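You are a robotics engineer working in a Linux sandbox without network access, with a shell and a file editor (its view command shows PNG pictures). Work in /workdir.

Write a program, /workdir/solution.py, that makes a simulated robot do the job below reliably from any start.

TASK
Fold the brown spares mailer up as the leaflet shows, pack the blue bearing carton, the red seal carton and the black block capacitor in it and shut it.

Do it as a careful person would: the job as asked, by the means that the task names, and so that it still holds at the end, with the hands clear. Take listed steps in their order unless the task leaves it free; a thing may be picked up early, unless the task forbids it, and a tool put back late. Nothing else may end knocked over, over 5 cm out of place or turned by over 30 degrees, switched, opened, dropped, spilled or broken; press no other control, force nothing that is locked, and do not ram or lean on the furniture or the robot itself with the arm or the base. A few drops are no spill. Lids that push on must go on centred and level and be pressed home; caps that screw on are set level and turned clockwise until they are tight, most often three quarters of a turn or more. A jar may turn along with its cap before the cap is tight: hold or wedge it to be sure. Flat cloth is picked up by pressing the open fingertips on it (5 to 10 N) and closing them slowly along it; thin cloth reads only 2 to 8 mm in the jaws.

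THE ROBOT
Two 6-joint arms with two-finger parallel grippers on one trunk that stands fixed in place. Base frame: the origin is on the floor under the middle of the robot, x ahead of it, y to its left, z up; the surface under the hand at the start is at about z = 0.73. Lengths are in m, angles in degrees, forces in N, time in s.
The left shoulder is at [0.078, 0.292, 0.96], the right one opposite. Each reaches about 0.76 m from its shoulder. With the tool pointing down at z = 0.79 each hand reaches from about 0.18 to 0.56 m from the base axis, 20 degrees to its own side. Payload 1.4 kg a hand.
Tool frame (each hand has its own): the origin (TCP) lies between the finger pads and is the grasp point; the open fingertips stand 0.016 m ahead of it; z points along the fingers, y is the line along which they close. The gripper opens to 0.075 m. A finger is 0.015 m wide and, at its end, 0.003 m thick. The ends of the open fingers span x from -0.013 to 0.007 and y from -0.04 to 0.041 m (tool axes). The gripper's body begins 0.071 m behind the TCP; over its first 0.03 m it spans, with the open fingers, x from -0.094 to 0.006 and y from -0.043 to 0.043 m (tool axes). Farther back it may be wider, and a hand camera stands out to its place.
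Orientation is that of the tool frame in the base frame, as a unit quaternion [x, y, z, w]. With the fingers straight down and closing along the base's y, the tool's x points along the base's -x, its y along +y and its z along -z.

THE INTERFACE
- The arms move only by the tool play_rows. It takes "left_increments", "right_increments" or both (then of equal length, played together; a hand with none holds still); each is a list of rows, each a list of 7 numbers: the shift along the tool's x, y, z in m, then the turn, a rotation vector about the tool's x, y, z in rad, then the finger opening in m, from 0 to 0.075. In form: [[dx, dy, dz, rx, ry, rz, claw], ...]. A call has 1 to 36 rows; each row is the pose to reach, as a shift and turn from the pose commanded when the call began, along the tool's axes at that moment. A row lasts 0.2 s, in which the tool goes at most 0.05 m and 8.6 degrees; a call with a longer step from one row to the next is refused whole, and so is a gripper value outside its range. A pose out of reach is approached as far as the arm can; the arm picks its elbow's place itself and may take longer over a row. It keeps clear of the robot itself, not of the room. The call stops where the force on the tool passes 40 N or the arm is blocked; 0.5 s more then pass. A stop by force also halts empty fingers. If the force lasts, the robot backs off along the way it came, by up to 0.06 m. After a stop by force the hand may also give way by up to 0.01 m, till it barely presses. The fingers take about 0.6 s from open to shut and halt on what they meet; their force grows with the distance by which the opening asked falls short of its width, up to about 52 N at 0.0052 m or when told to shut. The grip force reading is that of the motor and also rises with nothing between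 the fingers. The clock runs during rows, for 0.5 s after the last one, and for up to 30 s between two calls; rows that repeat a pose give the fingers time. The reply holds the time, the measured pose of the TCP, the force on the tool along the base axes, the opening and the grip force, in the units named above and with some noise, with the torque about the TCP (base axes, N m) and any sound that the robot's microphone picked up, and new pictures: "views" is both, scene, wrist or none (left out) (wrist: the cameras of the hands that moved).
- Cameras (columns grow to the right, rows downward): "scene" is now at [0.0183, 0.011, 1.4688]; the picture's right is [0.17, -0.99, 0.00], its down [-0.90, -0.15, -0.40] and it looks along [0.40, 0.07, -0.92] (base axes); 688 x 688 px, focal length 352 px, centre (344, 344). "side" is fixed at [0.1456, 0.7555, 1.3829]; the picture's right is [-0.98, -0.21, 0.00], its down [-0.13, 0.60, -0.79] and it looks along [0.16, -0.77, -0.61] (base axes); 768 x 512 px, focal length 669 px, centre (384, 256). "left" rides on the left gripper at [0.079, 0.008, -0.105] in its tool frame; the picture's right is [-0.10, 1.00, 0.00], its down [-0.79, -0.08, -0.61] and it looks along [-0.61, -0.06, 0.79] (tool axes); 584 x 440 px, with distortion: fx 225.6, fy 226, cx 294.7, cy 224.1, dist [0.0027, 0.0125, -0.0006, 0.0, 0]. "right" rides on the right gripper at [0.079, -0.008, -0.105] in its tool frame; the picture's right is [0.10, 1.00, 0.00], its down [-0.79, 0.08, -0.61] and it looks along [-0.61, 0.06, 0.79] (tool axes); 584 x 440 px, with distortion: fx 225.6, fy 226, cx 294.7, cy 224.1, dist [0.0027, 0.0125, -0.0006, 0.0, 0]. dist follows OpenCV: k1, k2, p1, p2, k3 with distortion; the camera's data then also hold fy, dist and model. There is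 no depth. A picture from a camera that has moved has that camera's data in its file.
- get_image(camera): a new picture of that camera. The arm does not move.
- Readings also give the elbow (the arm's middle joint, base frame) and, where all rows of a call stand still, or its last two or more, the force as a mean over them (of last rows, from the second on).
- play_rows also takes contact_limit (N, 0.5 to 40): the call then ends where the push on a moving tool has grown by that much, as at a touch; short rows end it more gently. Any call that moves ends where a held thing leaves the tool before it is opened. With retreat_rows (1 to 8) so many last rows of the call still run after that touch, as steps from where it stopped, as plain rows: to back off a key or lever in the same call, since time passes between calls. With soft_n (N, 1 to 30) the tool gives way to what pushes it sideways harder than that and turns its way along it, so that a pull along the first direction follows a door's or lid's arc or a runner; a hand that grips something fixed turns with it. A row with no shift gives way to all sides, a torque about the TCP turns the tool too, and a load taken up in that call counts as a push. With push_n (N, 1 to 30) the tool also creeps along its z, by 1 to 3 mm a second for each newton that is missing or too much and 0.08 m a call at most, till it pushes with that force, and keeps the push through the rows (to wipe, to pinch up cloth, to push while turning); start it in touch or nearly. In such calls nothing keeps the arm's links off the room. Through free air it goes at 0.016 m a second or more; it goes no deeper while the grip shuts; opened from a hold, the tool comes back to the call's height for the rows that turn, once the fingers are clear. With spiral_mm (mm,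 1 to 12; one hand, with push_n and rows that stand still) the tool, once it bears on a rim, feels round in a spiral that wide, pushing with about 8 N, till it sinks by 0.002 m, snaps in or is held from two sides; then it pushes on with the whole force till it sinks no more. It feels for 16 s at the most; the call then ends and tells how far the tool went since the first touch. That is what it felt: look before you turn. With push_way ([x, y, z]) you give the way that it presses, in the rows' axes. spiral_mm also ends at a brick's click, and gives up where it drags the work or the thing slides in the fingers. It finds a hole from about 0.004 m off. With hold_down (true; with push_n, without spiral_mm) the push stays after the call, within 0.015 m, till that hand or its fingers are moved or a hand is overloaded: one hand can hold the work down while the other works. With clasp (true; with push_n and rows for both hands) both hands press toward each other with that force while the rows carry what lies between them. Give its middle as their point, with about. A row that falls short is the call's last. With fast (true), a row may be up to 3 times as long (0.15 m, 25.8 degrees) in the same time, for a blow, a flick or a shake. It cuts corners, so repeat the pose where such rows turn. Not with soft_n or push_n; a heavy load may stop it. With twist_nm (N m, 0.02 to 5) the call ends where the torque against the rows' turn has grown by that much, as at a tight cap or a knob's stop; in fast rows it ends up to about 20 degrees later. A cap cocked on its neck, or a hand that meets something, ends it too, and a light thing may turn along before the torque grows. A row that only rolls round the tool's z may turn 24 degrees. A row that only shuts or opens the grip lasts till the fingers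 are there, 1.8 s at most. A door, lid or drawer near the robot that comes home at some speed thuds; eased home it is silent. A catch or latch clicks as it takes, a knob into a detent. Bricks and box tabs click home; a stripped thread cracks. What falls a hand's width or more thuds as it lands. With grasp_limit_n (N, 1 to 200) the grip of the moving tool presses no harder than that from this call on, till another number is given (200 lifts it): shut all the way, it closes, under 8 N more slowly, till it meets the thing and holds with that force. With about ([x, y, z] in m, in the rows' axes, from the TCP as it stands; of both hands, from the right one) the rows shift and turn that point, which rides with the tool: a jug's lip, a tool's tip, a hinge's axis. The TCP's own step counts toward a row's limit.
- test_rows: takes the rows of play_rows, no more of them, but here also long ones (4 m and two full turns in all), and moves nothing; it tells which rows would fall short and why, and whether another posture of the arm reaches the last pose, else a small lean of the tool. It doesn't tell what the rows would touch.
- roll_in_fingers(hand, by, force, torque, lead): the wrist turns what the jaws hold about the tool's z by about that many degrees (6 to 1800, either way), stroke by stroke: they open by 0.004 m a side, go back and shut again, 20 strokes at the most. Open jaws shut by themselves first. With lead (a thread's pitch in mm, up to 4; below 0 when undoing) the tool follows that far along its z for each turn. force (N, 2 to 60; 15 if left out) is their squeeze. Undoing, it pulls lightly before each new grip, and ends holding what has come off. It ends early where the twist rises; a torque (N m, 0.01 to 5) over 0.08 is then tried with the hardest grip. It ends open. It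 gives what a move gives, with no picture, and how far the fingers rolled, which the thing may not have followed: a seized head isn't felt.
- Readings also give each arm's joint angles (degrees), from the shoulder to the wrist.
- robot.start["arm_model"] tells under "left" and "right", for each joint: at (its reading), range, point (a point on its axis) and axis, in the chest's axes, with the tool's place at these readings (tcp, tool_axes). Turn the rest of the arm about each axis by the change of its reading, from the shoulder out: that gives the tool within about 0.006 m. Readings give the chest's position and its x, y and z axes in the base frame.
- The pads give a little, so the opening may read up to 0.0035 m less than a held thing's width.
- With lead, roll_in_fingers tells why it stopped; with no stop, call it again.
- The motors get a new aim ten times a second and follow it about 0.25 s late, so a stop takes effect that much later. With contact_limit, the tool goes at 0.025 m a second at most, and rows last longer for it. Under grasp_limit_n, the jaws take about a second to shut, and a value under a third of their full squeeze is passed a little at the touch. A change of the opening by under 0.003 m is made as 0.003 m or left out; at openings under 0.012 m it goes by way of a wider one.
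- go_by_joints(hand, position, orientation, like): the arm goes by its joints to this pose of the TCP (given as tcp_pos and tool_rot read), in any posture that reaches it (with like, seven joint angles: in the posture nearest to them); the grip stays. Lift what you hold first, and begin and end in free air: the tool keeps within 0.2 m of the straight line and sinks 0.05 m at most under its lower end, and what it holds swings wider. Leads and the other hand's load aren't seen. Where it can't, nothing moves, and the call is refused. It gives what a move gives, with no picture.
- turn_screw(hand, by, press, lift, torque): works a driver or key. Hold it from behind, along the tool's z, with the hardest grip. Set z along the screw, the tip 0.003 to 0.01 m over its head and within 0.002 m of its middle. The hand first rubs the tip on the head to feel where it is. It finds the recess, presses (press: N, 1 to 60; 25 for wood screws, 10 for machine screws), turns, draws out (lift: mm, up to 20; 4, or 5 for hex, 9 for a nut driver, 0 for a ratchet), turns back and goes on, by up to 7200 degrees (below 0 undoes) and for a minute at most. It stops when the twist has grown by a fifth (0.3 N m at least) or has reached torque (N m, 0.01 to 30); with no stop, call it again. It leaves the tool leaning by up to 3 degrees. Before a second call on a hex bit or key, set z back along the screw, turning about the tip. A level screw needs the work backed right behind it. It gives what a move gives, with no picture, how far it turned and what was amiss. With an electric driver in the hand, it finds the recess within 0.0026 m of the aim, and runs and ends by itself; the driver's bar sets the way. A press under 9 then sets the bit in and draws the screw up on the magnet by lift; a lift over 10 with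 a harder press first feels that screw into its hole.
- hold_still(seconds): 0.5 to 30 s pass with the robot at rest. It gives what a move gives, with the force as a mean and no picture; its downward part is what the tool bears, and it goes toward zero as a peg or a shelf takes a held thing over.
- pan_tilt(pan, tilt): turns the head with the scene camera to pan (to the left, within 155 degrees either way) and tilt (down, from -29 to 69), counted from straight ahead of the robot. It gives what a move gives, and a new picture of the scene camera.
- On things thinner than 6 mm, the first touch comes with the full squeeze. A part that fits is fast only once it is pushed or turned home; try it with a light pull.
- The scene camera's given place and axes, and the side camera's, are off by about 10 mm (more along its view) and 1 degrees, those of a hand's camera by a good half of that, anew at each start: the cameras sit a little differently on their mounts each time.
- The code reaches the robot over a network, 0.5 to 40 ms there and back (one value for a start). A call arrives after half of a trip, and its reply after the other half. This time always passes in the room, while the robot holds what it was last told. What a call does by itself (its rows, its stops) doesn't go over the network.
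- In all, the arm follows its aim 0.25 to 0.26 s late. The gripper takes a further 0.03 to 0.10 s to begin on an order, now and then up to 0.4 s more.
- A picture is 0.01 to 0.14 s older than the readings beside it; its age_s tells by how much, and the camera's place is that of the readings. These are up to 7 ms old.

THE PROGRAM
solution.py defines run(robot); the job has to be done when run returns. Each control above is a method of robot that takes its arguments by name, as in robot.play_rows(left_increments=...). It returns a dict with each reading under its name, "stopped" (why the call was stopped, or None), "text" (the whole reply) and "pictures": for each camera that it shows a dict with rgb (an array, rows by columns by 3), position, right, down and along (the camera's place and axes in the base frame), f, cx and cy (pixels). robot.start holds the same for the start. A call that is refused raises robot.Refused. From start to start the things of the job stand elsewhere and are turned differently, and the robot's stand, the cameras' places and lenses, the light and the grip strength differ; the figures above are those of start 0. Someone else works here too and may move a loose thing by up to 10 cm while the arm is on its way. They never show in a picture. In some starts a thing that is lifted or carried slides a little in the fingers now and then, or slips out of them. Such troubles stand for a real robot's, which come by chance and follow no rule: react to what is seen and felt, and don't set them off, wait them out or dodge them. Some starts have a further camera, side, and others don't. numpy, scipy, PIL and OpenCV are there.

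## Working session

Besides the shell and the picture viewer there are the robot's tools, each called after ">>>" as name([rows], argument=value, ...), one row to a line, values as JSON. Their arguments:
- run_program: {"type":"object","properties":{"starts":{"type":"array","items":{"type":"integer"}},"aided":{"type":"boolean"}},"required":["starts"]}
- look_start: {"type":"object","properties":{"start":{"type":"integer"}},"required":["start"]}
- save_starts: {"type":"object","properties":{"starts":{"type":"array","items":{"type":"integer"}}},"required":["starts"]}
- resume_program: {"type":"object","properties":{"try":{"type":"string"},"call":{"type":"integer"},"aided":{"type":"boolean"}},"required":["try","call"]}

Start 0 reads:
t: 0.0
left_tcp_pos: [0.2779, 0.1831, 1.0169]
left_tool_rot: [0.002, 1.0, -0.004, -0.001]
left_force: [-0.4, -0.3, 0.8]
left_torque: [-0.04, -0.03, -0.03]
left_opening: 0.075
left_finger_force: 0.0
left_joint angles: [23.8, 3.5, 0.0, 92.6, 83.8, 89.6, 23.6]
left_elbow: [0.093, 0.2851, 1.223]
right_tcp_pos: [0.2722, -0.0308, 0.9427]
right_tool_rot: [-0.001, 1.0, 0.0, 0.002]
right_force: [-0.6, 0.0, 0.0]
right_torque: [0.03, -0.01, -0.01]
right_opening: 0.075
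right_finger_force: 0.1
right_joint angles: [46.5, 22.2, 0.0, 86.4, 71.3, 90.2, 46.4]
right_elbow: [0.1419, -0.2129, 1.2041]
chest position: [0.0002, 0.0002, 0.9599]
chest axes: [[1.0, -0.0004, 0.0], [0.0004, 1.0, 0.0], [0.0, 0.0, 1.0]]
head pan, tilt: [9.8, 66.3]
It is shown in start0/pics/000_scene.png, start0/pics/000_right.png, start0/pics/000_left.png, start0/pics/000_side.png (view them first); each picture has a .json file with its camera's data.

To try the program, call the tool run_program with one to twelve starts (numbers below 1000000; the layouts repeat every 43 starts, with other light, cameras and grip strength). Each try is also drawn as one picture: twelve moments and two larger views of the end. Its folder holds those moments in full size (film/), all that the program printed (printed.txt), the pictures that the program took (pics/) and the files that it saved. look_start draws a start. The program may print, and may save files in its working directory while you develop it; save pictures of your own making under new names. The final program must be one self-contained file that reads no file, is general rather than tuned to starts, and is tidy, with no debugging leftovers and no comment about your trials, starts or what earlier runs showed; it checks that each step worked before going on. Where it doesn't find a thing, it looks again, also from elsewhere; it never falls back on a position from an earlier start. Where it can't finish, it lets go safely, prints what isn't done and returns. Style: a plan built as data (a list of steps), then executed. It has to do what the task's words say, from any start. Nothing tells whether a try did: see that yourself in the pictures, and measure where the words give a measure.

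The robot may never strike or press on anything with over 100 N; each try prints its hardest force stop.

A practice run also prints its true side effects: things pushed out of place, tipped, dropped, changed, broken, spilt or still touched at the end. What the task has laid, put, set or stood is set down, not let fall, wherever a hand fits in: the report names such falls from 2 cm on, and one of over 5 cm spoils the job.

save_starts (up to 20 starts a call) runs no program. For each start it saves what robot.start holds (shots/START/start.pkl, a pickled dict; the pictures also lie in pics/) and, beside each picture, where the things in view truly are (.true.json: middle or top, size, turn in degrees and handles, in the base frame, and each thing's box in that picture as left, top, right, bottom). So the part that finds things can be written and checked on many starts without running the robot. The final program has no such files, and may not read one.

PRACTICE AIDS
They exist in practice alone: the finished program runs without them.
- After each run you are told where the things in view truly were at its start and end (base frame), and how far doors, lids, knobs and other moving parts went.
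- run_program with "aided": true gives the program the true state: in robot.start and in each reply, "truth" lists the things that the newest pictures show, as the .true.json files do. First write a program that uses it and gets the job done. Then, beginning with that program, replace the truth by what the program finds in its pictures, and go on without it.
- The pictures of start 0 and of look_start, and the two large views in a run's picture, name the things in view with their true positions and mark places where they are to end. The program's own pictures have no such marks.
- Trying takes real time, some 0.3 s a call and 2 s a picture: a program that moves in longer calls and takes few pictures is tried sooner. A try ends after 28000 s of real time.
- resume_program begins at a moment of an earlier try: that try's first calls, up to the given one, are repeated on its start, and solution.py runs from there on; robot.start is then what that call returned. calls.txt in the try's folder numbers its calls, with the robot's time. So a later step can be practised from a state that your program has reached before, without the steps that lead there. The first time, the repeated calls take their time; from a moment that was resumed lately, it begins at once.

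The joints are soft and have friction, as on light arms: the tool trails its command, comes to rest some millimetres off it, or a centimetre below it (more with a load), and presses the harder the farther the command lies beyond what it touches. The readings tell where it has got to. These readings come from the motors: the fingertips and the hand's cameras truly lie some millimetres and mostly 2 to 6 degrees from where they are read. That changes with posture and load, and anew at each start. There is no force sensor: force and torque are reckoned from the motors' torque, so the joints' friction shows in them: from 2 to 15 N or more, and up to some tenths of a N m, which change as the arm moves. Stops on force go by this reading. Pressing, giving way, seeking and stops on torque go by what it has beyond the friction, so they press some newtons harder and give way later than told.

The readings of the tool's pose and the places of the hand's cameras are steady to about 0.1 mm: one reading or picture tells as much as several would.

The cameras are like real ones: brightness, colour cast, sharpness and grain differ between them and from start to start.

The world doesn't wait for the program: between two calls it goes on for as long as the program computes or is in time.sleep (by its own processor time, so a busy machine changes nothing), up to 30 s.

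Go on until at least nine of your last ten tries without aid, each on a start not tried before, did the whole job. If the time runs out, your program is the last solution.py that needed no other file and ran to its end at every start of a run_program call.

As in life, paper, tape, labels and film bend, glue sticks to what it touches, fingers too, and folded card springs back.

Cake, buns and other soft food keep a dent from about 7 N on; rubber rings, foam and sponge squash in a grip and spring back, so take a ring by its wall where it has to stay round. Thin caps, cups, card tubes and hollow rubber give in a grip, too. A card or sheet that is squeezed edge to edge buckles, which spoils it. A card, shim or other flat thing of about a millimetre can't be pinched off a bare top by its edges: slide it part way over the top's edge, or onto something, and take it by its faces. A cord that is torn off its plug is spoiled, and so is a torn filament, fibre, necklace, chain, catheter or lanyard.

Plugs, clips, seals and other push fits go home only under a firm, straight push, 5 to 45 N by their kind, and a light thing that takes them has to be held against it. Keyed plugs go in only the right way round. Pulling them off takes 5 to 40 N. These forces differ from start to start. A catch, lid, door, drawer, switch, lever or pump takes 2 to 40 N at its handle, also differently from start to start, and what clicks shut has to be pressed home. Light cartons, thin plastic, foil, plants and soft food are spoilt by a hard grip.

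```bash
cd /workdir; ls -laR . | head -50; cat start0/pics/*.json; nproc; free -g; python3 -V
```

```text
.:
total 16
drwxr-xr-x  4 agent agent 4096 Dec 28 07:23 .
drwxr-xr-x 22 root  root  4096 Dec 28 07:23 ..
drwxr-xr-x  2 agent agent 4096 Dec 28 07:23 pics
drwxr-xr-x  3 agent agent 4096 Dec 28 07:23 start0

./pics:
total 8
drwxr-xr-x 2 agent agent 4096 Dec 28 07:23 .
drwxr-xr-x 4 agent agent 4096 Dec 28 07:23 ..

./start0:
total 12
drwxr-xr-x 3 agent agent 4096 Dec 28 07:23 .
drwxr-xr-x 4 agent agent 4096 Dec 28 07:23 ..
drwxr-xr-x 2 agent agent 4096 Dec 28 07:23 pics

./start0/pics:
total 1932
drwxr-xr-x 2 agent agent   4096 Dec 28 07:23 .
drwxr-xr-x 3 agent agent   4096 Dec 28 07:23 ..
-rw-r--r-- 1 agent agent    275 Jan  1  1970 000_left.json
-rw-r--r-- 1 agent agent 389807 Jan  1  1970 000_left.png
-rw-r--r-- 1 agent agent    274 Jan  1  1970 000_right.json
-rw-r--r-- 1 agent agent 416215 Jan  1  1970 000_right.png
-rw-r--r-- 1 agent agent    196 Jan  1  1970 000_scene.json
-rw-r--r-- 1 agent agent 612009 Jan  1  1970 000_scene.png
-rw-r--r-- 1 agent agent    198 Jan  1  1970 000_side.json
-rw-r--r-- 1 agent agent 526776 Jan  1  1970 000_side.png
{"position": [0.1995, 0.1916, 1.1214], "right": [0.1015, 0.9948, -0.0081], "down": [0.7879, -0.0755, 0.6112], "along": [0.6074, -0.0685, -0.7914], "f": 225.6, "cx": 294.7, "cy": 224.1, "fy": 226.0, "dist": [0.0027, 0.0125, -0.0006, 0.0, 0], "model": "radial", "age_s": 0.034}{"position": [0.1929, -0.039, 1.0466], "right": [-0.0982, 0.9952, -0.0006], "down": [0.7849, 0.0778, 0.6148], "along": [0.6119, 0.0599, -0.7887], "f": 225.6, "cx": 294.7, "cy": 224.1, "fy": 226.0, "dist": [0.0027, 0.0125, -0.0006, 0.0, 0], "model": "radial", "age_s": 0.033}{"position": [0.0183, 0.011, 1.4688], "right": [0.1691, -0.9856, 0.0], "down":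 [-0.9022, -0.1548, -0.4026], "along": [0.3968, 0.0681, -0.9154], "f": 351.5, "cx": 344.0, "cy": 344.0, "age_s": 0.03}{"position": [0.1456, 0.7555, 1.3829], "right": [-0.9784, -0.207, 0.0], "down": [-0.1268, 0.5994, -0.7903], "along": [0.1636, -0.7732, -0.6127], "f": 669.3, "cx": 384.0, "cy": 256.0, "age_s": 0.072}2
               total        used        free      shared  buff/cache   available
Mem:               3           0           3           0           0           3
Swap:              0           0           0
Python 3.13.15
```

View /workdir/start0/pics/000_scene.png

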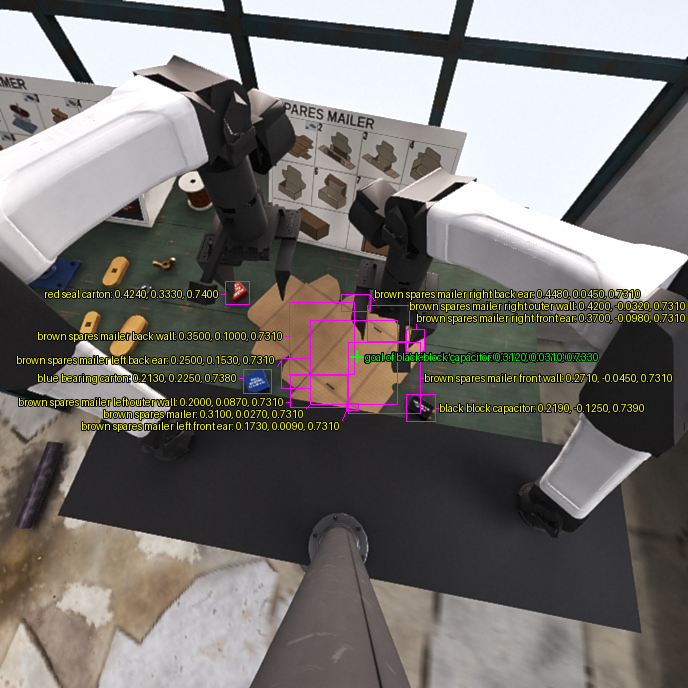

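View /workdir/start0/pics/000_side.png

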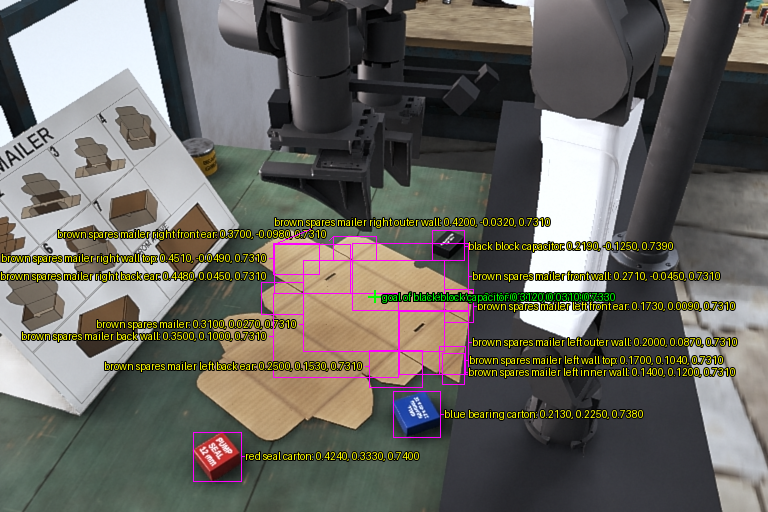

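View /workdir/start0/pics/000_left.png

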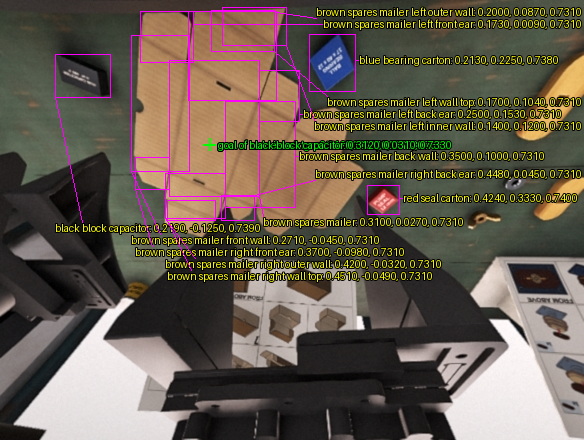

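View /workdir/start0/pics/000_right.png

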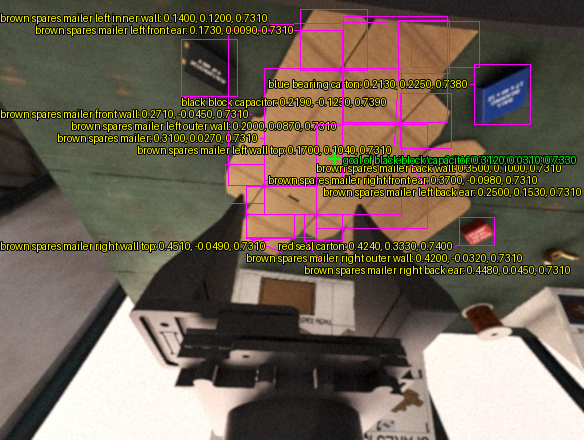

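>>> save_starts(starts=[0,1,2,3,4,5,6,7,8,9,10,11,12,13,14,15,16,17,18,19])

```text
shots/0: start.pkl, pics/000_scene.true.json, pics/000_right.true.json, pics/000_left.true.json, pics/000_side.true.json
shots/1: start.pkl, pics/000_scene.true.json, pics/000_right.true.json, pics/000_left.true.json, pics/000_side.true.json
shots/2: start.pkl, pics/000_scene.true.json, pics/000_right.true.json, pics/000_left.true.json, pics/000_side.true.json
shots/3: start.pkl, pics/000_scene.true.json, pics/000_right.true.json, pics/000_left.true.json, pics/000_side.true.json
shots/4: start.pkl, pics/000_scene.true.json, pics/000_right.true.json, pics/000_left.true.json, pics/000_side.true.json
shots/5: start.pkl, pics/000_scene.true.json, pics/000_right.true.json, pics/000_left.true.json, pics/000_side.true.json
shots/6: start.pkl, pics/000_scene.true.json, pics/000_right.true.json, pics/000_left.true.json, pics/000_side.true.json
shots/7: start.pkl, pics/000_scene.true.json, pics/000_right.true.json, pics/000_left.true.json, pics/000_side.true.json
shots/8: start.pkl, pics/000_scene.true.json, pics/000_right.true.json, pics/000_left.true.json, pics/000_side.true.json
shots/9: start.pkl, pics/000_scene.true.json, pics/000_right.true.json, pics/000_left.true.json, pics/000_side.true.json
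shots/10: start.pkl, pics/000_scene.true.json, pics/000_right.true.json, pics/000_left.true.json, pics/000_side.true.json
shots/11: start.pkl, pics/000_scene.true.json, pics/000_right.true.json, pics/000_left.true.json, pics/000_side.true.json
shots/12: start.pkl, pics/000_scene.true.json, pics/000_right.true.json, pics/000_left.true.json, pics/000_side.true.json
shots/13: start.pkl, pics/000_scene.true.json, pics/000_right.true.json, pics/000_left.true.json, pics/000_side.true.json
shots/14: start.pkl, pics/000_scene.true.json, pics/000_right.true.json, pics/000_left.true.json, pics/000_side.true.json
shots/15: start.pkl, pics/000_scene.true.json, pics/000_right.true.json, pics/000_left.true.json, pics/000_side.true.json
shots/16: start.pkl, pics/000_scene.true.json, pics/000_right.true.json, pics/000_left.true.json, pics/000_side.true.json
shots/17: start.pkl, pics/000_scene.true.json, pics/000_right.true.json, pics/000_left.true.json, pics/000_side.true.json
shots/18: start.pkl, pics/000_scene.true.json, pics/000_right.true.json, pics/000_left.true.json, pics/000_side.true.json
shots/19: start.pkl, pics/000_scene.true.json, pics/000_right.true.json, pics/000_left.true.json, pics/000_side.true.json
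```

```bash
cd /workdir; ls shots/0 shots/0/pics; cat shots/0/pics/000_scene.true.json; python3 -c "
import pickle
d=pickle.load(open('shots/0/start.pkl','rb'))
for k,v in d.items():
    if k=='pictures':
        for c,p in v.items(): print(c,{a:(b if a!='rgb' else b.shape) for a,b in p.items()})
    else: print(k,v)
"; pip list 2>/dev/null
```

```text
shots/0:
pics
start.pkl

shots/0/pics:
000_left.json
000_left.png
000_left.true.json
000_right.json
000_right.png
000_right.true.json
000_scene.json
000_scene.png
000_scene.true.json
000_side.json
000_side.png
000_side.true.json
{"time_s": 0.0, "things": [{"name": "brown spares mailer", "centre": [0.31, 0.027, 0.731], "size": [0.186, 0.103, 0.003], "yaw": -28.0, "tilt": 0, "foot_top_z": [0.73, 0.733], "box": [310, 320, 397, 404]}, {"name": "blue bearing carton", "centre": [0.213, 0.225, 0.738], "size": [0.044, 0.044, 0.017], "yaw": -56.0, "tilt": 0, "foot_top_z": [0.73, 0.747], "box": [243, 369, 271, 393]}, {"name": "brown spares mailer inside", "top": [0.312, 0.031, 0.733], "size": [0.142, 0.076], "yaw": -28.0}, {"name": "red seal carton", "centre": [0.424, 0.333, 0.74], "size": [0.038, 0.038, 0.02], "yaw": 143.0, "tilt": 0, "foot_top_z": [0.73, 0.75], "box": [225, 281, 249, 304]}, {"name": "black block capacitor", "centre": [0.219, -0.125, 0.739], "size": [0.048, 0.032, 0.019], "yaw": -113.0, "tilt": 0, "foot_top_z": [0.73, 0.749], "box": [406, 394, 435, 421]}, {"name": "brown spares mailer front wall", "centre": [0.271, -0.045, 0.731], "moves": "turns", "axis": [-0.88, 0.48, 0.0], "pivot": [0.286, -0.018, 0.731], "now": 0.0, "shut_open": [90.0, 0.0], "box": [348, 342, 420, 413]}, {"name": "brown spares mailer left front ear", "centre": [0.173, 0.009, 0.731], "handles": [[0.16, 0.021, 0.731]], "moves": "turns", "axis":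 [0.48, 0.88, 0.0], "pivot": [0.191, -0.003, 0.731], "now": -0.0, "shut_open": [90.0, 0.0], "box": [346, 403, 358, 410]}, {"name": "brown spares mailer right front ear", "centre": [0.37, -0.098, 0.731], "handles": [[0.387, -0.103, 0.731]], "moves": "turns", "axis": [-0.48, -0.88, 0.0], "pivot": [0.349, -0.089, 0.731], "now": -0.0, "shut_open": [90.0, 0.0], "box": [406, 329, 424, 357]}, {"name": "brown spares mailer left outer wall", "centre": [0.2, 0.087, 0.731], "moves": "turns", "axis": [0.48, 0.88, 0.0], "pivot": [0.228, 0.072, 0.731], "now": -0.0, "shut_open": [90.0, 0.0], "box": [290, 375, 347, 407]}, {"name": "brown spares mailer back wall", "centre": [0.35, 0.1, 0.731], "moves": "turns", "axis": [0.88, -0.48, 0.0], "pivot": [0.335, 0.073, 0.731], "now": -0.0, "shut_open": [90.0, 0.0], "box": [289, 302, 354, 374]}, {"name": "brown spares mailer right outer wall", "centre": [0.42, -0.032, 0.731], "moves": "turns", "axis": [-0.48, -0.88, 0.0], "pivot": [0.392, -0.017, 0.731], "now": -0.0, "shut_open": [90.0, 0.0], "box": [367, 305, 409, 341]}, {"name": "brown spares mailer left wall top", "centre": [0.17, 0.104, 0.731], "moves": "turns", "axis": [0.48, 0.88, 0.0], "pivot": [0.173, 0.102, 0.731], "now": -0.0, "shut_open": [90.0, 0.0]}, {"name": "brown spares mailer left back ear", "centre": [0.25, 0.153, 0.731], "handles": [[0.234, 0.157, 0.731]], "moves": "turns", "axis": [0.48, 0.88, 0.0], "pivot": [0.271, 0.144, 0.731], "now": 0.0, "shut_open": [90.0, 0.0], "box": [281, 358, 310, 388]}, {"name": "brown spares mailer right wall top", "centre": [0.451, -0.049, 0.731], "moves": "turns", "axis": [-0.48, -0.88, 0.0], "pivot": [0.448, -0.047, 0.731], "now": -0.0, "shut_open": [90.0, 0.0]}, {"name": "brown spares mailer right back ear", "centre": [0.448, 0.045, 0.731], "handles":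 [[0.461, 0.034, 0.731]], "moves": "turns", "axis": [-0.48, -0.88, 0.0], "pivot": [0.429, 0.058, 0.731], "now": 0.0, "shut_open": [90.0, 0.0], "box": [341, 294, 370, 311]}, {"name": "brown spares mailer left inner wall", "centre": [0.14, 0.12, 0.731], "handles": [[0.119, 0.131, 0.731]], "moves": "turns", "axis": [0.48, 0.88, 0.0], "pivot": [0.167, 0.105, 0.731], "now": -0.0, "shut_open": [90.0, 0.0]}]}stopped None
text t: 0.0
left_tcp_pos: [0.2779, 0.1831, 1.0169]
left_tool_rot: [0.002, 1.0, -0.004, -0.001]
left_force: [-0.4, -0.3, 0.8]
left_torque: [-0.04, -0.03, -0.03]
left_opening: 0.075
left_finger_force: 0.0
left_joint angles: [23.8, 3.5, 0.0, 92.6, 83.8, 89.6, 23.6]
left_elbow: [0.093, 0.2851, 1.223]
right_tcp_pos: [0.2722, -0.0308, 0.9427]
right_tool_rot: [-0.001, 1.0, 0.0, 0.002]
right_force: [-0.6, 0.0, 0.0]
right_torque: [0.03, -0.01, -0.01]
right_opening: 0.075
right_finger_force: 0.1
right_joint angles: [46.5, 22.2, 0.0, 86.4, 71.3, 90.2, 46.4]
right_elbow: [0.1419, -0.2129, 1.2041]
chest position: [0.0002, 0.0002, 0.9599]
chest axes: [[1.0, -0.0004, 0.0], [0.0004, 1.0, 0.0], [0.0, 0.0, 1.0]]
head pan, tilt: [9.8, 66.3]
t 0.0
left_tcp_pos [0.2779, 0.1831, 1.0169]
left_tool_rot [0.002, 1.0, -0.004, -0.001]
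left_force [-0.4, -0.3, 0.8]
left_torque [-0.04, -0.03, -0.03]
left_opening 0.075
left_finger_force 0.0
left_joint angles [23.8, 3.5, 0.0, 92.6, 83.8, 89.6, 23.6]
left_elbow [0.093, 0.2851, 1.223]
right_tcp_pos [0.2722, -0.0308, 0.9427]
right_tool_rot [-0.001, 1.0, 0.0, 0.002]
right_force [-0.6, 0.0, 0.0]
right_torque [0.03, -0.01, -0.01]
right_opening 0.075
right_finger_force 0.1
right_joint angles [46.5, 22.2, 0.0, 86.4, 71.3, 90.2, 46.4]
right_elbow [0.1419, -0.2129, 1.2041]
chest position [0.0002, 0.0002, 0.9599]
chest axes [[1.0, -0.0004, 0.0], [0.0004, 1.0, 0.0], [0.0, 0.0, 1.0]]
head pan, tilt [9.8, 66.3]
scene {'position': array([0.0183, 0.011 , 1.4688]), 'right': array([ 0.1691, -0.9856,  0.    ]), 'down': array([-0.9022, -0.1548, -0.4026]), 'along': array([ 0.3968,  0.0681, -0.9154]), 'f': 351.5, 'cx': 344.0, 'cy': 344.0, 'age_s': 0.03, 'rgb': (688, 688, 3)}
right {'position': array([ 0.1929, -0.039 ,  1.0466]), 'right': array([-9.820e-02,  9.952e-01, -6.000e-04]), 'down': array([0.7849, 0.0778, 0.6148]), 'along': array([ 0.6119,  0.0599, -0.7887]), 'f': 225.6, 'cx': 294.7, 'cy': 224.1, 'fy': 226.0, 'dist': array([ 0.0027,  0.0125, -0.0006,  0.    ,  0.    ]), 'model': 'radial', 'age_s': 0.033, 'rgb': (440, 584, 3)}
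left {'position': array([0.1995, 0.1916, 1.1214]), 'right': array([ 0.1015,  0.9948, -0.0081]), 'down': array([ 0.7879, -0.0755,  0.6112]), 'along': array([ 0.6074, -0.0685, -0.7914]), 'f': 225.6, 'cx': 294.7, 'cy': 224.1, 'fy': 226.0, 'dist': array([ 0.0027,  0.0125, -0.0006,  0.    ,  0.    ]), 'model': 'radial', 'age_s': 0.034, 'rgb': (440, 584, 3)}
side {'position': array([0.1456, 0.7555, 1.3829]), 'right': array([-0.9784, -0.207 ,  0.    ]), 'down': array([-0.1268,  0.5994, -0.7903]), 'along': array([ 0.1636, -0.7732, -0.6127]), 'f': 669.3, 'cx': 384.0, 'cy': 256.0, 'age_s': 0.072, 'rgb': (512, 768, 3)}
arm_model {'left': {'at': [23.79, 3.54, 0.0, 92.56, 83.79, 89.55, 23.62], 'range': [[-148.0, 173.0], [-88.0, 118.0], [0.0, 0.0], [2.0, 175.0], [-88.0, 88.0], [2.0, 178.0], [-118.0, 118.0]], 'point': [[0.06, 0.3, -0.0409], [0.0783, 0.2919, 0.0], [0.0783, 0.2919, 0.0], [0.0932, 0.2853, 0.2635], [0.322, 0.1845, 0.2971], [0.3582, 0.1685, 0.2232], [0.322, 0.1842, 0.1878]], 'axis': [[0.0, 0.0, -1.0], [0.4034, 0.915, 0.0], [0.0, 0.0, 0.0], [0.4034, 0.915, 0.0], [0.4034, 0.915, 0.0], [0.915, -0.4034, 0.0018], [0.0015, 0.0079, 1.0]], 'slides': [False, False, False, False, False, False, False], 'tcp': [0.2778, 0.1833, 0.0569], 'tool_axes': [[-1.0, 0.003, 0.0015], [0.003, 1.0, -0.0079], [-0.0015, -0.0079, -1.0]]}, 'right': {'at': [46.52, 22.21, 0.0, 86.36, 71.31, 90.17, 46.41], 'range': [[-148.0, 173.0], [-88.0, 118.0], [0.0, 0.0], [2.0, 175.0], [-88.0, 88.0], [2.0, 178.0], [-118.0, 118.0]], 'point': [[0.06, -0.3, -0.0409], [0.0737, -0.2855, 0.0], [0.0737, -0.2855, 0.0], [0.1424, -0.2131, 0.2444], [0.3154, -0.0307, 0.2233], [0.3427, -0.0019, 0.1494], [0.3156, -0.0306, 0.114]], 'axis': [[0.0, 0.0, 1.0], [-0.7256, 0.6881, 0.0], [0.0, 0.0, 0.0], [-0.7256, 0.6881, 0.0], [-0.7256, 0.6881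, 0.0], [-0.6881, -0.7256, -0.0021], [0.0036, -0.0005, -1.0]], 'slides': [False, False, False, False, False, False, False], 'tcp': [0.2721, -0.0308, -0.0172], 'tool_axes': [[-1.0, -0.0018, -0.0036], [-0.0018, 1.0, -0.0005], [0.0036, -0.0005, -1.0]]}}
```

>>> save_starts(starts=[20,21,22,23,24,25,26,27,28,29,30,31,32,33,34,35,36,37,38,39])

```text
shots/20: start.pkl, pics/000_scene.true.json, pics/000_right.true.json, pics/000_left.true.json, pics/000_side.true.json
shots/21: start.pkl, pics/000_scene.true.json, pics/000_right.true.json, pics/000_left.true.json, pics/000_side.true.json
shots/22: start.pkl, pics/000_scene.true.json, pics/000_right.true.json, pics/000_left.true.json, pics/000_side.true.json
shots/23: start.pkl, pics/000_scene.true.json, pics/000_right.true.json, pics/000_left.true.json, pics/000_side.true.json
shots/24: start.pkl, pics/000_scene.true.json, pics/000_right.true.json, pics/000_left.true.json, pics/000_side.true.json
shots/25: start.pkl, pics/000_scene.true.json, pics/000_right.true.json, pics/000_left.true.json, pics/000_side.true.json
shots/26: start.pkl, pics/000_scene.true.json, pics/000_right.true.json, pics/000_left.true.json, pics/000_side.true.json
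shots/27: start.pkl, pics/000_scene.true.json, pics/000_right.true.json, pics/000_left.true.json, pics/000_side.true.json
shots/28: start.pkl, pics/000_scene.true.json, pics/000_right.true.json, pics/000_left.true.json, pics/000_side.true.json
shots/29: start.pkl, pics/000_scene.true.json, pics/000_right.true.json, pics/000_left.true.json, pics/000_side.true.json
shots/30: start.pkl, pics/000_scene.true.json, pics/000_right.true.json, pics/000_left.true.json, pics/000_side.true.json
shots/31: start.pkl, pics/000_scene.true.json, pics/000_right.true.json, pics/000_left.true.json, pics/000_side.true.json
shots/32: start.pkl, pics/000_scene.true.json, pics/000_right.true.json, pics/000_left.true.json, pics/000_side.true.json
shots/33: start.pkl, pics/000_scene.true.json, pics/000_right.true.json, pics/000_left.true.json, pics/000_side.true.json
shots/34: start.pkl, pics/000_scene.true.json, pics/000_right.true.json, pics/000_left.true.json, pics/000_side.true.json
shots/35: start.pkl, pics/000_scene.true.json, pics/000_right.true.json, pics/000_left.true.json, pics/000_side.true.json
shots/36: start.pkl, pics/000_scene.true.json, pics/000_right.true.json, pics/000_left.true.json, pics/000_side.true.json
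shots/37: start.pkl, pics/000_scene.true.json, pics/000_right.true.json, pics/000_left.true.json, pics/000_side.true.json
shots/38: start.pkl, pics/000_scene.true.json, pics/000_right.true.json, pics/000_left.true.json, pics/000_side.true.json
shots/39: start.pkl, pics/000_scene.true.json, pics/000_right.true.json, pics/000_left.true.json, pics/000_side.true.json
```

>>> save_starts(starts=[40,41,42])

```text
shots/40: start.pkl, pics/000_scene.true.json, pics/000_right.true.json, pics/000_left.true.json, pics/000_side.true.json
shots/41: start.pkl, pics/000_scene.true.json, pics/000_right.true.json, pics/000_left.true.json, pics/000_side.true.json
shots/42: start.pkl, pics/000_scene.true.json, pics/000_right.true.json, pics/000_left.true.json, pics/000_side.true.json
```

```bash
cd /workdir; mkdir -p tools; cat > tools/tr.py <<'E'
import json,glob,sys
def truth(s):
    T={}
    for f in glob.glob(f'/workdir/shots/{s}/pics/*.true.json'):
        for t in json.load(open(f))['things']:
            T.setdefault(t['name'],t)
    return T
if __name__=='__main__':
    for s in range(43):
        T=truth(s)
        m=T['brown spares mailer']
        print(s,m['centre'],m['size'],m['yaw'],T.get('brown spares mailer inside',{}).get('size'),'|',' | '.join(f"{n[:5]} {T[n]['centre']} {T[n]['size']} {T[n]['yaw']}" for n in T if 'mailer' not in n))
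    for n,t in truth(0).items(): print(t)
    names=set()
    for s in range(43): names|=set(truth(s))
    print(names)
E
python3 tools/tr.py; python3 -c "import numpy,scipy,cv2,PIL;print(numpy.__version__,scipy.__version__,cv2.__version__)"; python3 -c "import mujoco"; python3 -c "import matplotlib"; which gcc g++ cc
```

```text
0 [0.31, 0.027, 0.731] [0.186, 0.103, 0.003] -28.0 [0.142, 0.076] | blue  [0.213, 0.225, 0.738] [0.044, 0.044, 0.017] -56.0 | red s [0.424, 0.333, 0.74] [0.038, 0.038, 0.02] 143.0 | black [0.219, -0.125, 0.739] [0.048, 0.032, 0.019] -113.0
1 [0.464, -0.034, 0.731] [0.186, 0.103, 0.003] -136.0 [0.142, 0.076] | blue  [0.558, 0.194, 0.738] [0.044, 0.044, 0.017] -126.0 | red s [0.648, 0.232, 0.74] [0.038, 0.038, 0.02] -124.0 | black [0.427, -0.297, 0.739] [0.048, 0.032, 0.019] -13.0 | large [0.42, 0.44, 0.736] [0.104, 0.044, 0.013] -8.0 | small [0.43, 0.54, 0.736] [0.068, 0.026, 0.013] 8.0
2 [0.403, 0.047, 0.731] [0.186, 0.103, 0.003] 176.0 [0.142, 0.076] | blue  [0.493, 0.26, 0.738] [0.044, 0.044, 0.017] -147.0 | red s [0.365, 0.289, 0.74] [0.038, 0.038, 0.02] -107.0 | black [0.39, -0.307, 0.739] [0.048, 0.032, 0.019] 144.0
3 [0.405, -0.095, 0.731] [0.186, 0.103, 0.003] -55.0 [0.142, 0.076] | blue  [0.616, 0.19, 0.738] [0.044, 0.044, 0.017] 74.0 | red s [0.418, 0.234, 0.74] [0.038, 0.038, 0.02] 129.0 | black [0.382, -0.359, 0.739] [0.048, 0.032, 0.019] -150.0
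4 [0.472, 0.034, 0.731] [0.186, 0.103, 0.003] 43.0 [0.142, 0.076] | blue  [0.61, 0.291, 0.738] [0.044, 0.044, 0.017] 53.0 | red s [0.694, 0.228, 0.74] [0.038, 0.038, 0.02] 86.0 | black [0.423, -0.204, 0.739] [0.048, 0.032, 0.019] 61.0
5 [0.219, 0.015, 0.731] [0.186, 0.103, 0.003] -90.0 [0.142, 0.076] | blue  [0.466, 0.137, 0.738] [0.044, 0.044, 0.017] -54.0 | red s [0.365, 0.256, 0.74] [0.038, 0.038, 0.02] 113.0 | black [0.304, -0.255, 0.739] [0.048, 0.032, 0.019] 109.0
6 [0.312, -0.058, 0.731] [0.186, 0.103, 0.003] -74.0 [0.142, 0.076] | blue  [0.412, 0.263, 0.738] [0.044, 0.044, 0.017] -47.0 | red s [0.45, 0.169, 0.74] [0.038, 0.038, 0.02] 80.0 | black [0.291, -0.366, 0.739] [0.048, 0.032, 0.019] -10.0
7 [0.416, -0.195, 0.731] [0.186, 0.103, 0.003] -22.0 [0.142, 0.076] | blue  [0.317, 0.167, 0.738] [0.044, 0.044, 0.017] 87.0 | red s [0.533, 0.127, 0.74] [0.038, 0.038, 0.02] 5.0 | black [0.619, -0.389, 0.739] [0.048, 0.032, 0.019] 124.0
8 [0.437, 0.112, 0.731] [0.186, 0.103, 0.003] -111.0 [0.142, 0.076] | blue  [0.62, 0.433, 0.738] [0.044, 0.044, 0.017] -3.0 | red s [0.711, 0.324, 0.74] [0.038, 0.038, 0.02] -41.0 | black [0.485, -0.167, 0.739] [0.048, 0.032, 0.019] 155.0
9 [0.336, 0.01, 0.731] [0.186, 0.103, 0.003] -105.0 [0.142, 0.076] | blue  [0.563, 0.294, 0.738] [0.044, 0.044, 0.017] -39.0 | red s [0.323, 0.327, 0.74] [0.038, 0.038, 0.02] -53.0 | black [0.539, -0.209, 0.739] [0.048, 0.032, 0.019] -169.0 | large [0.32, 0.54, 0.736] [0.104, 0.044, 0.013] -8.0 | small [0.33, 0.64, 0.736] [0.068, 0.026, 0.013] 8.0
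10 [0.328, 0.025, 0.731] [0.186, 0.103, 0.003] -60.0 [0.142, 0.076] | blue  [0.374, 0.317, 0.738] [0.044, 0.044, 0.017] -32.0 | red s [0.292, 0.291, 0.74] [0.038, 0.038, 0.02] 143.0 | black [0.493, -0.227, 0.739] [0.048, 0.032, 0.019] 5.0
11 [0.405, 0.043, 0.731] [0.186, 0.103, 0.003] -130.0 [0.142, 0.076] | blue  [0.307, 0.355, 0.738] [0.044, 0.044, 0.017] 57.0 | red s [0.491, 0.312, 0.74] [0.038, 0.038, 0.02] -55.0 | black [0.549, -0.267, 0.739] [0.048, 0.032, 0.019] 175.0
12 [0.318, -0.105, 0.731] [0.186, 0.103, 0.003] -105.0 [0.142, 0.076] | blue  [0.243, 0.119, 0.738] [0.044, 0.044, 0.017] 60.0 | red s [0.56, 0.214, 0.74] [0.038, 0.038, 0.02] -97.0 | black [0.472, -0.365, 0.739] [0.048, 0.032, 0.019] 151.0
13 [0.37, 0.033, 0.731] [0.186, 0.103, 0.003] -99.0 [0.142, 0.076] | blue  [0.542, 0.305, 0.738] [0.044, 0.044, 0.017] -162.0 | red s [0.301, 0.429, 0.74] [0.038, 0.038, 0.02] 136.0 | black [0.464, -0.184, 0.739] [0.048, 0.032, 0.019] 17.0
14 [0.374, 0.055, 0.731] [0.186, 0.103, 0.003] -68.0 [0.142, 0.076] | blue  [0.268, 0.365, 0.738] [0.044, 0.044, 0.017] -29.0 | red s [0.443, 0.317, 0.74] [0.038, 0.038, 0.02] -168.0 | black [0.356, -0.275, 0.739] [0.048, 0.032, 0.019] -87.0
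15 [0.435, -0.141, 0.731] [0.186, 0.103, 0.003] -131.0 [0.142, 0.076] | blue  [0.668, 0.012, 0.738] [0.044, 0.044, 0.017] 7.0 | red s [0.475, 0.2, 0.74] [0.038, 0.038, 0.02] -75.0 | black [0.521, -0.442, 0.739] [0.048, 0.032, 0.019] 116.0
16 [0.317, -0.139, 0.731] [0.186, 0.103, 0.003] -74.0 [0.142, 0.076] | blue  [0.428, 0.222, 0.738] [0.044, 0.044, 0.017] 84.0 | red s [0.425, 0.124, 0.74] [0.038, 0.038, 0.02] 28.0 | black [0.57, -0.366, 0.739] [0.048, 0.032, 0.019] -55.0
17 [0.414, -0.034, 0.731] [0.186, 0.103, 0.003] -107.0 [0.142, 0.076] | blue  [0.564, 0.141, 0.738] [0.044, 0.044, 0.017] 61.0 | red s [0.486, 0.284, 0.74] [0.038, 0.038, 0.02] 44.0 | black [0.46, -0.33, 0.739] [0.048, 0.032, 0.019] 111.0 | large [0.42, 0.44, 0.736] [0.104, 0.044, 0.013] -8.0 | small [0.43, 0.54, 0.736] [0.068, 0.026, 0.013] 8.0
18 [0.427, 0.117, 0.731] [0.186, 0.103, 0.003] -97.0 [0.142, 0.076] | blue  [0.721, 0.392, 0.738] [0.044, 0.044, 0.017] -114.0 | red s [0.4, 0.484, 0.74] [0.038, 0.038, 0.02] 81.0 | black [0.441, -0.261, 0.739] [0.048, 0.032, 0.019] -56.0
19 [0.453, 0.036, 0.731] [0.186, 0.103, 0.003] -65.0 [0.142, 0.076] | blue  [0.46, 0.246, 0.738] [0.044, 0.044, 0.017] -89.0 | red s [0.496, 0.316, 0.74] [0.038, 0.038, 0.02] -172.0 | black [0.449, -0.331, 0.739] [0.048, 0.032, 0.019] 60.0 | large [0.42, 0.49, 0.736] [0.104, 0.044, 0.013] -8.0 | small [0.43, 0.59, 0.736] [0.068, 0.026, 0.013] 8.0
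20 [0.278, 0.091, 0.731] [0.186, 0.103, 0.003] -99.0 [0.142, 0.076] | blue  [0.234, 0.34, 0.738] [0.044, 0.044, 0.017] 145.0 | red s [0.424, 0.275, 0.74] [0.038, 0.038, 0.02] 75.0 | black [0.4, -0.139, 0.739] [0.048, 0.032, 0.019] 51.0
21 [0.249, -0.035, 0.731] [0.186, 0.103, 0.003] -95.0 [0.142, 0.076] | blue  [0.517, 0.211, 0.738] [0.044, 0.044, 0.017] 1.0 | red s [0.387, 0.171, 0.74] [0.038, 0.038, 0.02] 29.0 | black [0.236, -0.428, 0.739] [0.048, 0.032, 0.019] 103.0
22 [0.32, 0.029, 0.731] [0.186, 0.103, 0.003] -118.0 [0.142, 0.076] | blue  [0.294, 0.39, 0.738] [0.044, 0.044, 0.017] 175.0 | red s [0.549, 0.314, 0.74] [0.038, 0.038, 0.02] 79.0 | black [0.476, -0.25, 0.739] [0.048, 0.032, 0.019] -111.0
23 [0.347, -0.127, 0.731] [0.186, 0.103, 0.003] -111.0 [0.142, 0.076] | blue  [0.569, 0.077, 0.738] [0.044, 0.044, 0.017] 22.0 | red s [0.49, 0.145, 0.74] [0.038, 0.038, 0.02] 141.0 | black [0.364, -0.419, 0.739] [0.048, 0.032, 0.019] -123.0
24 [0.416, -0.067, 0.731] [0.186, 0.103, 0.003] -22.0 [0.142, 0.076] | blue  [0.587, 0.373, 0.738] [0.044, 0.044, 0.017] -113.0 | red s [0.583, 0.209, 0.74] [0.038, 0.038, 0.02] 33.0 | black [0.307, -0.237, 0.739] [0.048, 0.032, 0.019] -66.0
25 [0.428, -0.097, 0.731] [0.186, 0.103, 0.003] -114.0 [0.142, 0.076] | blue  [0.459, 0.213, 0.738] [0.044, 0.044, 0.017] 10.0 | red s [0.29, 0.055, 0.74] [0.038, 0.038, 0.02] 105.0 | black [0.601, -0.376, 0.739] [0.048, 0.032, 0.019] -124.0
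26 [0.455, -0.121, 0.731] [0.186, 0.103, 0.003] -39.0 [0.142, 0.076] | blue  [0.542, 0.338, 0.738] [0.044, 0.044, 0.017] -98.0 | red s [0.622, 0.225, 0.74] [0.038, 0.038, 0.02] -148.0 | black [0.378, -0.363, 0.739] [0.048, 0.032, 0.019] -118.0
27 [0.466, 0.011, 0.731] [0.186, 0.103, 0.003] -135.0 [0.142, 0.076] | blue  [0.289, 0.19, 0.738] [0.044, 0.044, 0.017] 66.0 | red s [0.437, 0.299, 0.74] [0.038, 0.038, 0.02] -156.0 | black [0.399, -0.21, 0.739] [0.048, 0.032, 0.019] 119.0
28 [0.41, 0.118, 0.731] [0.186, 0.103, 0.003] -97.0 [0.142, 0.076] | blue  [0.576, 0.326, 0.738] [0.044, 0.044, 0.017] -89.0 | red s [0.343, 0.375, 0.74] [0.038, 0.038, 0.02] -26.0 | black [0.433, -0.174, 0.739] [0.048, 0.032, 0.019] 50.0
29 [0.42, -0.002, 0.731] [0.186, 0.103, 0.003] -89.0 [0.142, 0.076] | blue  [0.528, 0.243, 0.738] [0.044, 0.044, 0.017] 72.0 | red s [0.53, 0.33, 0.74] [0.038, 0.038, 0.02] -118.0 | black [0.648, -0.285, 0.739] [0.048, 0.032, 0.019] 131.0 | large [0.42, 0.49, 0.736] [0.104, 0.044, 0.013] -8.0
30 [0.448, 0.095, 0.731] [0.186, 0.103, 0.003] -42.0 [0.142, 0.076] | blue  [0.588, 0.451, 0.738] [0.044, 0.044, 0.017] -142.0 | red s [0.319, 0.472, 0.74] [0.038, 0.038, 0.02] 104.0 | black [0.578, -0.158, 0.739] [0.048, 0.032, 0.019] 131.0
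31 [0.39, 0.012, 0.731] [0.186, 0.103, 0.003] 73.0 [0.142, 0.076] | blue  [0.295, 0.384, 0.738] [0.044, 0.044, 0.017] 135.0 | red s [0.305, 0.294, 0.74] [0.038, 0.038, 0.02] -173.0 | black [0.391, -0.312, 0.739] [0.048, 0.032, 0.019] 51.0
32 [0.42, -0.128, 0.731] [0.186, 0.103, 0.003] -105.0 [0.142, 0.076] | blue  [0.496, 0.119, 0.738] [0.044, 0.044, 0.017] -148.0 | red s [0.462, 0.213, 0.74] [0.038, 0.038, 0.02] 20.0 | black [0.563, -0.391, 0.739] [0.048, 0.032, 0.019] -97.0
33 [0.29, -0.101, 0.731] [0.186, 0.103, 0.003] -85.0 [0.142, 0.076] | blue  [0.423, 0.133, 0.738] [0.044, 0.044, 0.017] -51.0 | red s [0.294, 0.2, 0.74] [0.038, 0.038, 0.02] 115.0 | black [0.275, -0.404, 0.739] [0.048, 0.032, 0.019] 148.0
34 [0.299, -0.023, 0.731] [0.186, 0.103, 0.003] -113.0 [0.142, 0.076] | blue  [0.519, 0.165, 0.738] [0.044, 0.044, 0.017] -145.0 | red s [0.329, 0.259, 0.74] [0.038, 0.038, 0.02] 81.0 | black [0.273, -0.291, 0.739] [0.048, 0.032, 0.019] -48.0
35 [0.461, 0.079, 0.731] [0.186, 0.103, 0.003] -72.0 [0.142, 0.076] | blue  [0.688, 0.344, 0.738] [0.044, 0.044, 0.017] 25.0 | red s [0.497, 0.319, 0.74] [0.038, 0.038, 0.02] 109.0 | black [0.634, -0.219, 0.739] [0.048, 0.032, 0.019] -169.0 | large [0.42, 0.54, 0.736] [0.104, 0.044, 0.013] -8.0 | small [0.43, 0.64, 0.736] [0.068, 0.026, 0.013] 8.0 | steel [0.545, 0.555, 0.735] [0.028, 0.028, 0.01] -90.0
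36 [0.461, -0.106, 0.731] [0.186, 0.103, 0.003] -93.0 [0.142, 0.076] | blue  [0.65, 0.131, 0.738] [0.044, 0.044, 0.017] 47.0 | red s [0.477, 0.258, 0.74] [0.038, 0.038, 0.02] 161.0 | black [0.566, -0.325, 0.739] [0.048, 0.032, 0.019] -75.0
37 [0.553, -0.106, 0.731] [0.186, 0.103, 0.003] 117.0 [0.142, 0.076] | blue  [0.434, 0.212, 0.738] [0.044, 0.044, 0.017] -121.0 | red s [0.41, 0.309, 0.74] [0.038, 0.038, 0.02] 72.0 | black [0.353, -0.346, 0.739] [0.048, 0.032, 0.019] 45.0
38 [0.453, -0.14, 0.731] [0.186, 0.103, 0.003] -147.0 [0.142, 0.076] | blue  [0.521, 0.116, 0.738] [0.044, 0.044, 0.017] -116.0 | red s [0.369, 0.212, 0.74] [0.038, 0.038, 0.02] -140.0 | black [0.386, -0.38, 0.739] [0.048, 0.032, 0.019] -157.0
39 [0.472, -0.137, 0.731] [0.186, 0.103, 0.003] -92.0 [0.142, 0.076] | blue  [0.622, 0.194, 0.738] [0.044, 0.044, 0.017] 92.0 | red s [0.685, 0.038, 0.74] [0.038, 0.038, 0.02] 64.0 | black [0.337, -0.323, 0.739] [0.048, 0.032, 0.019] -13.0 | large [0.42, 0.39, 0.736] [0.104, 0.044, 0.013] -8.0 | small [0.43, 0.49, 0.736] [0.068, 0.026, 0.013] 8.0 | steel [0.545, 0.405, 0.735] [0.028, 0.028, 0.01] -90.0
40 [0.414, -0.054, 0.731] [0.186, 0.103, 0.003] -126.0 [0.142, 0.076] | blue  [0.482, 0.225, 0.738] [0.044, 0.044, 0.017] 73.0 | red s [0.465, 0.304, 0.74] [0.038, 0.038, 0.02] -37.0 | black [0.513, -0.388, 0.739] [0.048, 0.032, 0.019] -131.0 | large [0.42, 0.44, 0.736] [0.104, 0.044, 0.013] -8.0 | small [0.43, 0.54, 0.736] [0.068, 0.026, 0.013] 8.0
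41 [0.421, 0.096, 0.731] [0.186, 0.103, 0.003] -121.0 [0.142, 0.076] | blue  [0.578, 0.328, 0.738] [0.044, 0.044, 0.017] 56.0 | red s [0.392, 0.373, 0.74] [0.038, 0.038, 0.02] -19.0 | black [0.493, -0.184, 0.739] [0.048, 0.032, 0.019] 49.0
42 [0.444, -0.011, 0.731] [0.186, 0.103, 0.003] -133.0 [0.142, 0.076] | blue  [0.447, 0.301, 0.738] [0.044, 0.044, 0.017] -174.0 | red s [0.557, 0.287, 0.74] [0.038, 0.038, 0.02] -11.0 | black [0.503, -0.345, 0.739] [0.048, 0.032, 0.019] 94.0 | large [0.42, 0.49, 0.736] [0.104, 0.044, 0.013] -8.0 | small [0.43, 0.59, 0.736] [0.068, 0.026, 0.013] 8.0
{'name': 'brown spares mailer', 'centre': [0.31, 0.027, 0.731], 'size': [0.186, 0.103, 0.003], 'yaw': -28.0, 'tilt': 0, 'foot_top_z': [0.73, 0.733], 'box': [303, 260, 444, 351]}
{'name': 'blue bearing carton', 'centre': [0.213, 0.225, 0.738], 'size': [0.044, 0.044, 0.017], 'yaw': -56.0, 'tilt': 0, 'foot_top_z': [0.73, 0.747], 'box': [393, 391, 440, 437]}
{'name': 'brown spares mailer inside', 'top': [0.312, 0.031, 0.733], 'size': [0.142, 0.076], 'yaw': -28.0}
{'name': 'red seal carton', 'centre': [0.424, 0.333, 0.74], 'size': [0.038, 0.038, 0.02], 'yaw': 143.0, 'tilt': 0, 'foot_top_z': [0.73, 0.75], 'box': [193, 432, 241, 481]}
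{'name': 'black block capacitor', 'centre': [0.219, -0.125, 0.739], 'size': [0.048, 0.032, 0.019], 'yaw': -113.0, 'tilt': 0, 'foot_top_z': [0.73, 0.749], 'box': [432, 230, 464, 260]}
{'name': 'brown spares mailer front wall', 'centre': [0.271, -0.045, 0.731], 'moves': 'turns', 'axis': [-0.88, 0.48, 0.0], 'pivot': [0.286, -0.018, 0.731], 'now': 0.0, 'shut_open': [90.0, 0.0], 'box': [352, 243, 468, 310]}
{'name': 'brown spares mailer left front ear', 'centre': [0.173, 0.009, 0.731], 'handles': [[0.16, 0.021, 0.731]], 'moves': 'turns', 'axis': [0.48, 0.88, 0.0], 'pivot': [0.191, -0.003, 0.731], 'now': -0.0, 'shut_open': [90.0, 0.0], 'box': [444, 289, 473, 322]}
{'name': 'brown spares mailer right front ear', 'centre': [0.37, -0.098, 0.731], 'handles': [[0.387, -0.103, 0.731]], 'moves': 'turns', 'axis': [-0.48, -0.88, 0.0], 'pivot': [0.349, -0.089, 0.731], 'now': -0.0, 'shut_open': [90.0, 0.0], 'box': [333, 236, 376, 260]}
{'name': 'brown spares mailer left outer wall', 'centre': [0.2, 0.087, 0.731], 'moves': 'turns', 'axis': [0.48, 0.88, 0.0], 'pivot': [0.228, 0.072, 0.731], 'now': -0.0, 'shut_open': [90.0, 0.0], 'box': [399, 311, 468, 374]}
{'name': 'brown spares mailer back wall', 'centre': [0.35, 0.1, 0.731], 'moves': 'turns', 'axis': [0.88, -0.48, 0.0], 'pivot': [0.335, 0.073, 0.731], 'now': -0.0, 'shut_open': [90.0, 0.0], 'box': [273, 293, 398, 377]}
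{'name': 'brown spares mailer right outer wall', 'centre': [0.42, -0.032, 0.731], 'moves': 'turns', 'axis': [-0.48, -0.88, 0.0], 'pivot': [0.392, -0.017, 0.731], 'now': -0.0, 'shut_open': [90.0, 0.0], 'box': [274, 244, 350, 293]}
{'name': 'brown spares mailer left wall top', 'centre': [0.17, 0.104, 0.731], 'moves': 'turns', 'axis': [0.48, 0.88, 0.0], 'pivot': [0.173, 0.102, 0.731], 'now': -0.0, 'shut_open': [90.0, 0.0], 'box': [439, 346, 465, 374]}
{'name': 'brown spares mailer left back ear', 'centre': [0.25, 0.153, 0.731], 'handles': [[0.234, 0.157, 0.731]], 'moves': 'turns', 'axis': [0.48, 0.88, 0.0], 'pivot': [0.271, 0.144, 0.731], 'now': 0.0, 'shut_open': [90.0, 0.0], 'box': [369, 350, 422, 387]}
{'name': 'brown spares mailer right wall top', 'centre': [0.451, -0.049, 0.731], 'moves': 'turns', 'axis': [-0.48, -0.88, 0.0], 'pivot': [0.448, -0.047, 0.731], 'now': -0.0, 'shut_open': [90.0, 0.0], 'box': [273, 243, 319, 274]}
{'name': 'brown spares mailer right back ear', 'centre': [0.448, 0.045, 0.731], 'handles': [[0.461, 0.034, 0.731]], 'moves': 'turns', 'axis': [-0.48, -0.88, 0.0], 'pivot': [0.429, 0.058, 0.731], 'now': 0.0, 'shut_open': [90.0, 0.0], 'box': [261, 282, 303, 314]}
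{'name': 'brown spares mailer left inner wall', 'centre': [0.14, 0.12, 0.731], 'handles': [[0.119, 0.131, 0.731]], 'moves': 'turns', 'axis': [0.48, 0.88, 0.0], 'pivot': [0.167, 0.105, 0.731], 'now': -0.0, 'shut_open': [90.0, 0.0], 'box': [442, 353, 464, 384]}
{'brown spares mailer', 'brown spares mailer right lid wing', 'brown spares mailer right back ear', 'blue bearing carton', 'steel clamp collar', 'brown spares mailer right front ear', 'small former block', 'brown spares mailer inside', 'brown spares mailer left wall top', 'brown spares mailer tuck flap', 'brown spares mailer left back ear', 'black block capacitor', 'brown spares mailer right inner wall', 'brown spares mailer left front ear', 'brown spares mailer left outer wall', 'brown spares mailer right wall top', 'brown spares mailer front wall', 'red seal carton', 'brown spares mailer left inner wall', 'large former block', 'brown spares mailer lid', 'brown spares mailer left lid wing', 'brown spares mailer right outer wall', 'brown spares mailer back wall'}
2.3.5 1.16.1 4.12.0Traceback (most recent call last):
  File "<string>", line 1, in <module>
    import matplotlib
ModuleNotFoundError: No module named 'matplotlib'
which: no gcc in (/usr/local/sbin:/usr/local/bin:/usr/sbin:/usr/bin:/sbin:/bin)
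which: no g++ in (/usr/local/sbin:/usr/local/bin:/usr/sbin:/usr/bin:/sbin:/bin)
which: no cc in (/usr/local/sbin:/usr/local/bin:/usr/sbin:/usr/bin:/sbin:/bin)
```

```bash
cd /workdir; python3 -c "
from PIL import Image
ims=[Image.open(f'shots/{s}/pics/000_scene.png') for s in range(1,7)]
W=Image.new('RGB',(688*3,688*2))
for i,im in enumerate(ims): W.paste(im,((i%3)*688,(i//3)*688))
W.save('/tmp/a.png')
ims=[Image.open(f'shots/{s}/pics/000_side.png') for s in range(0,6)]
W=Image.new('RGB',(768*3,512*2))
for i,im in enumerate(ims): W.paste(im,((i%3)*768,(i//3)*512))
W.save('/tmp/b.png')
"
```

```text
(no output)
```

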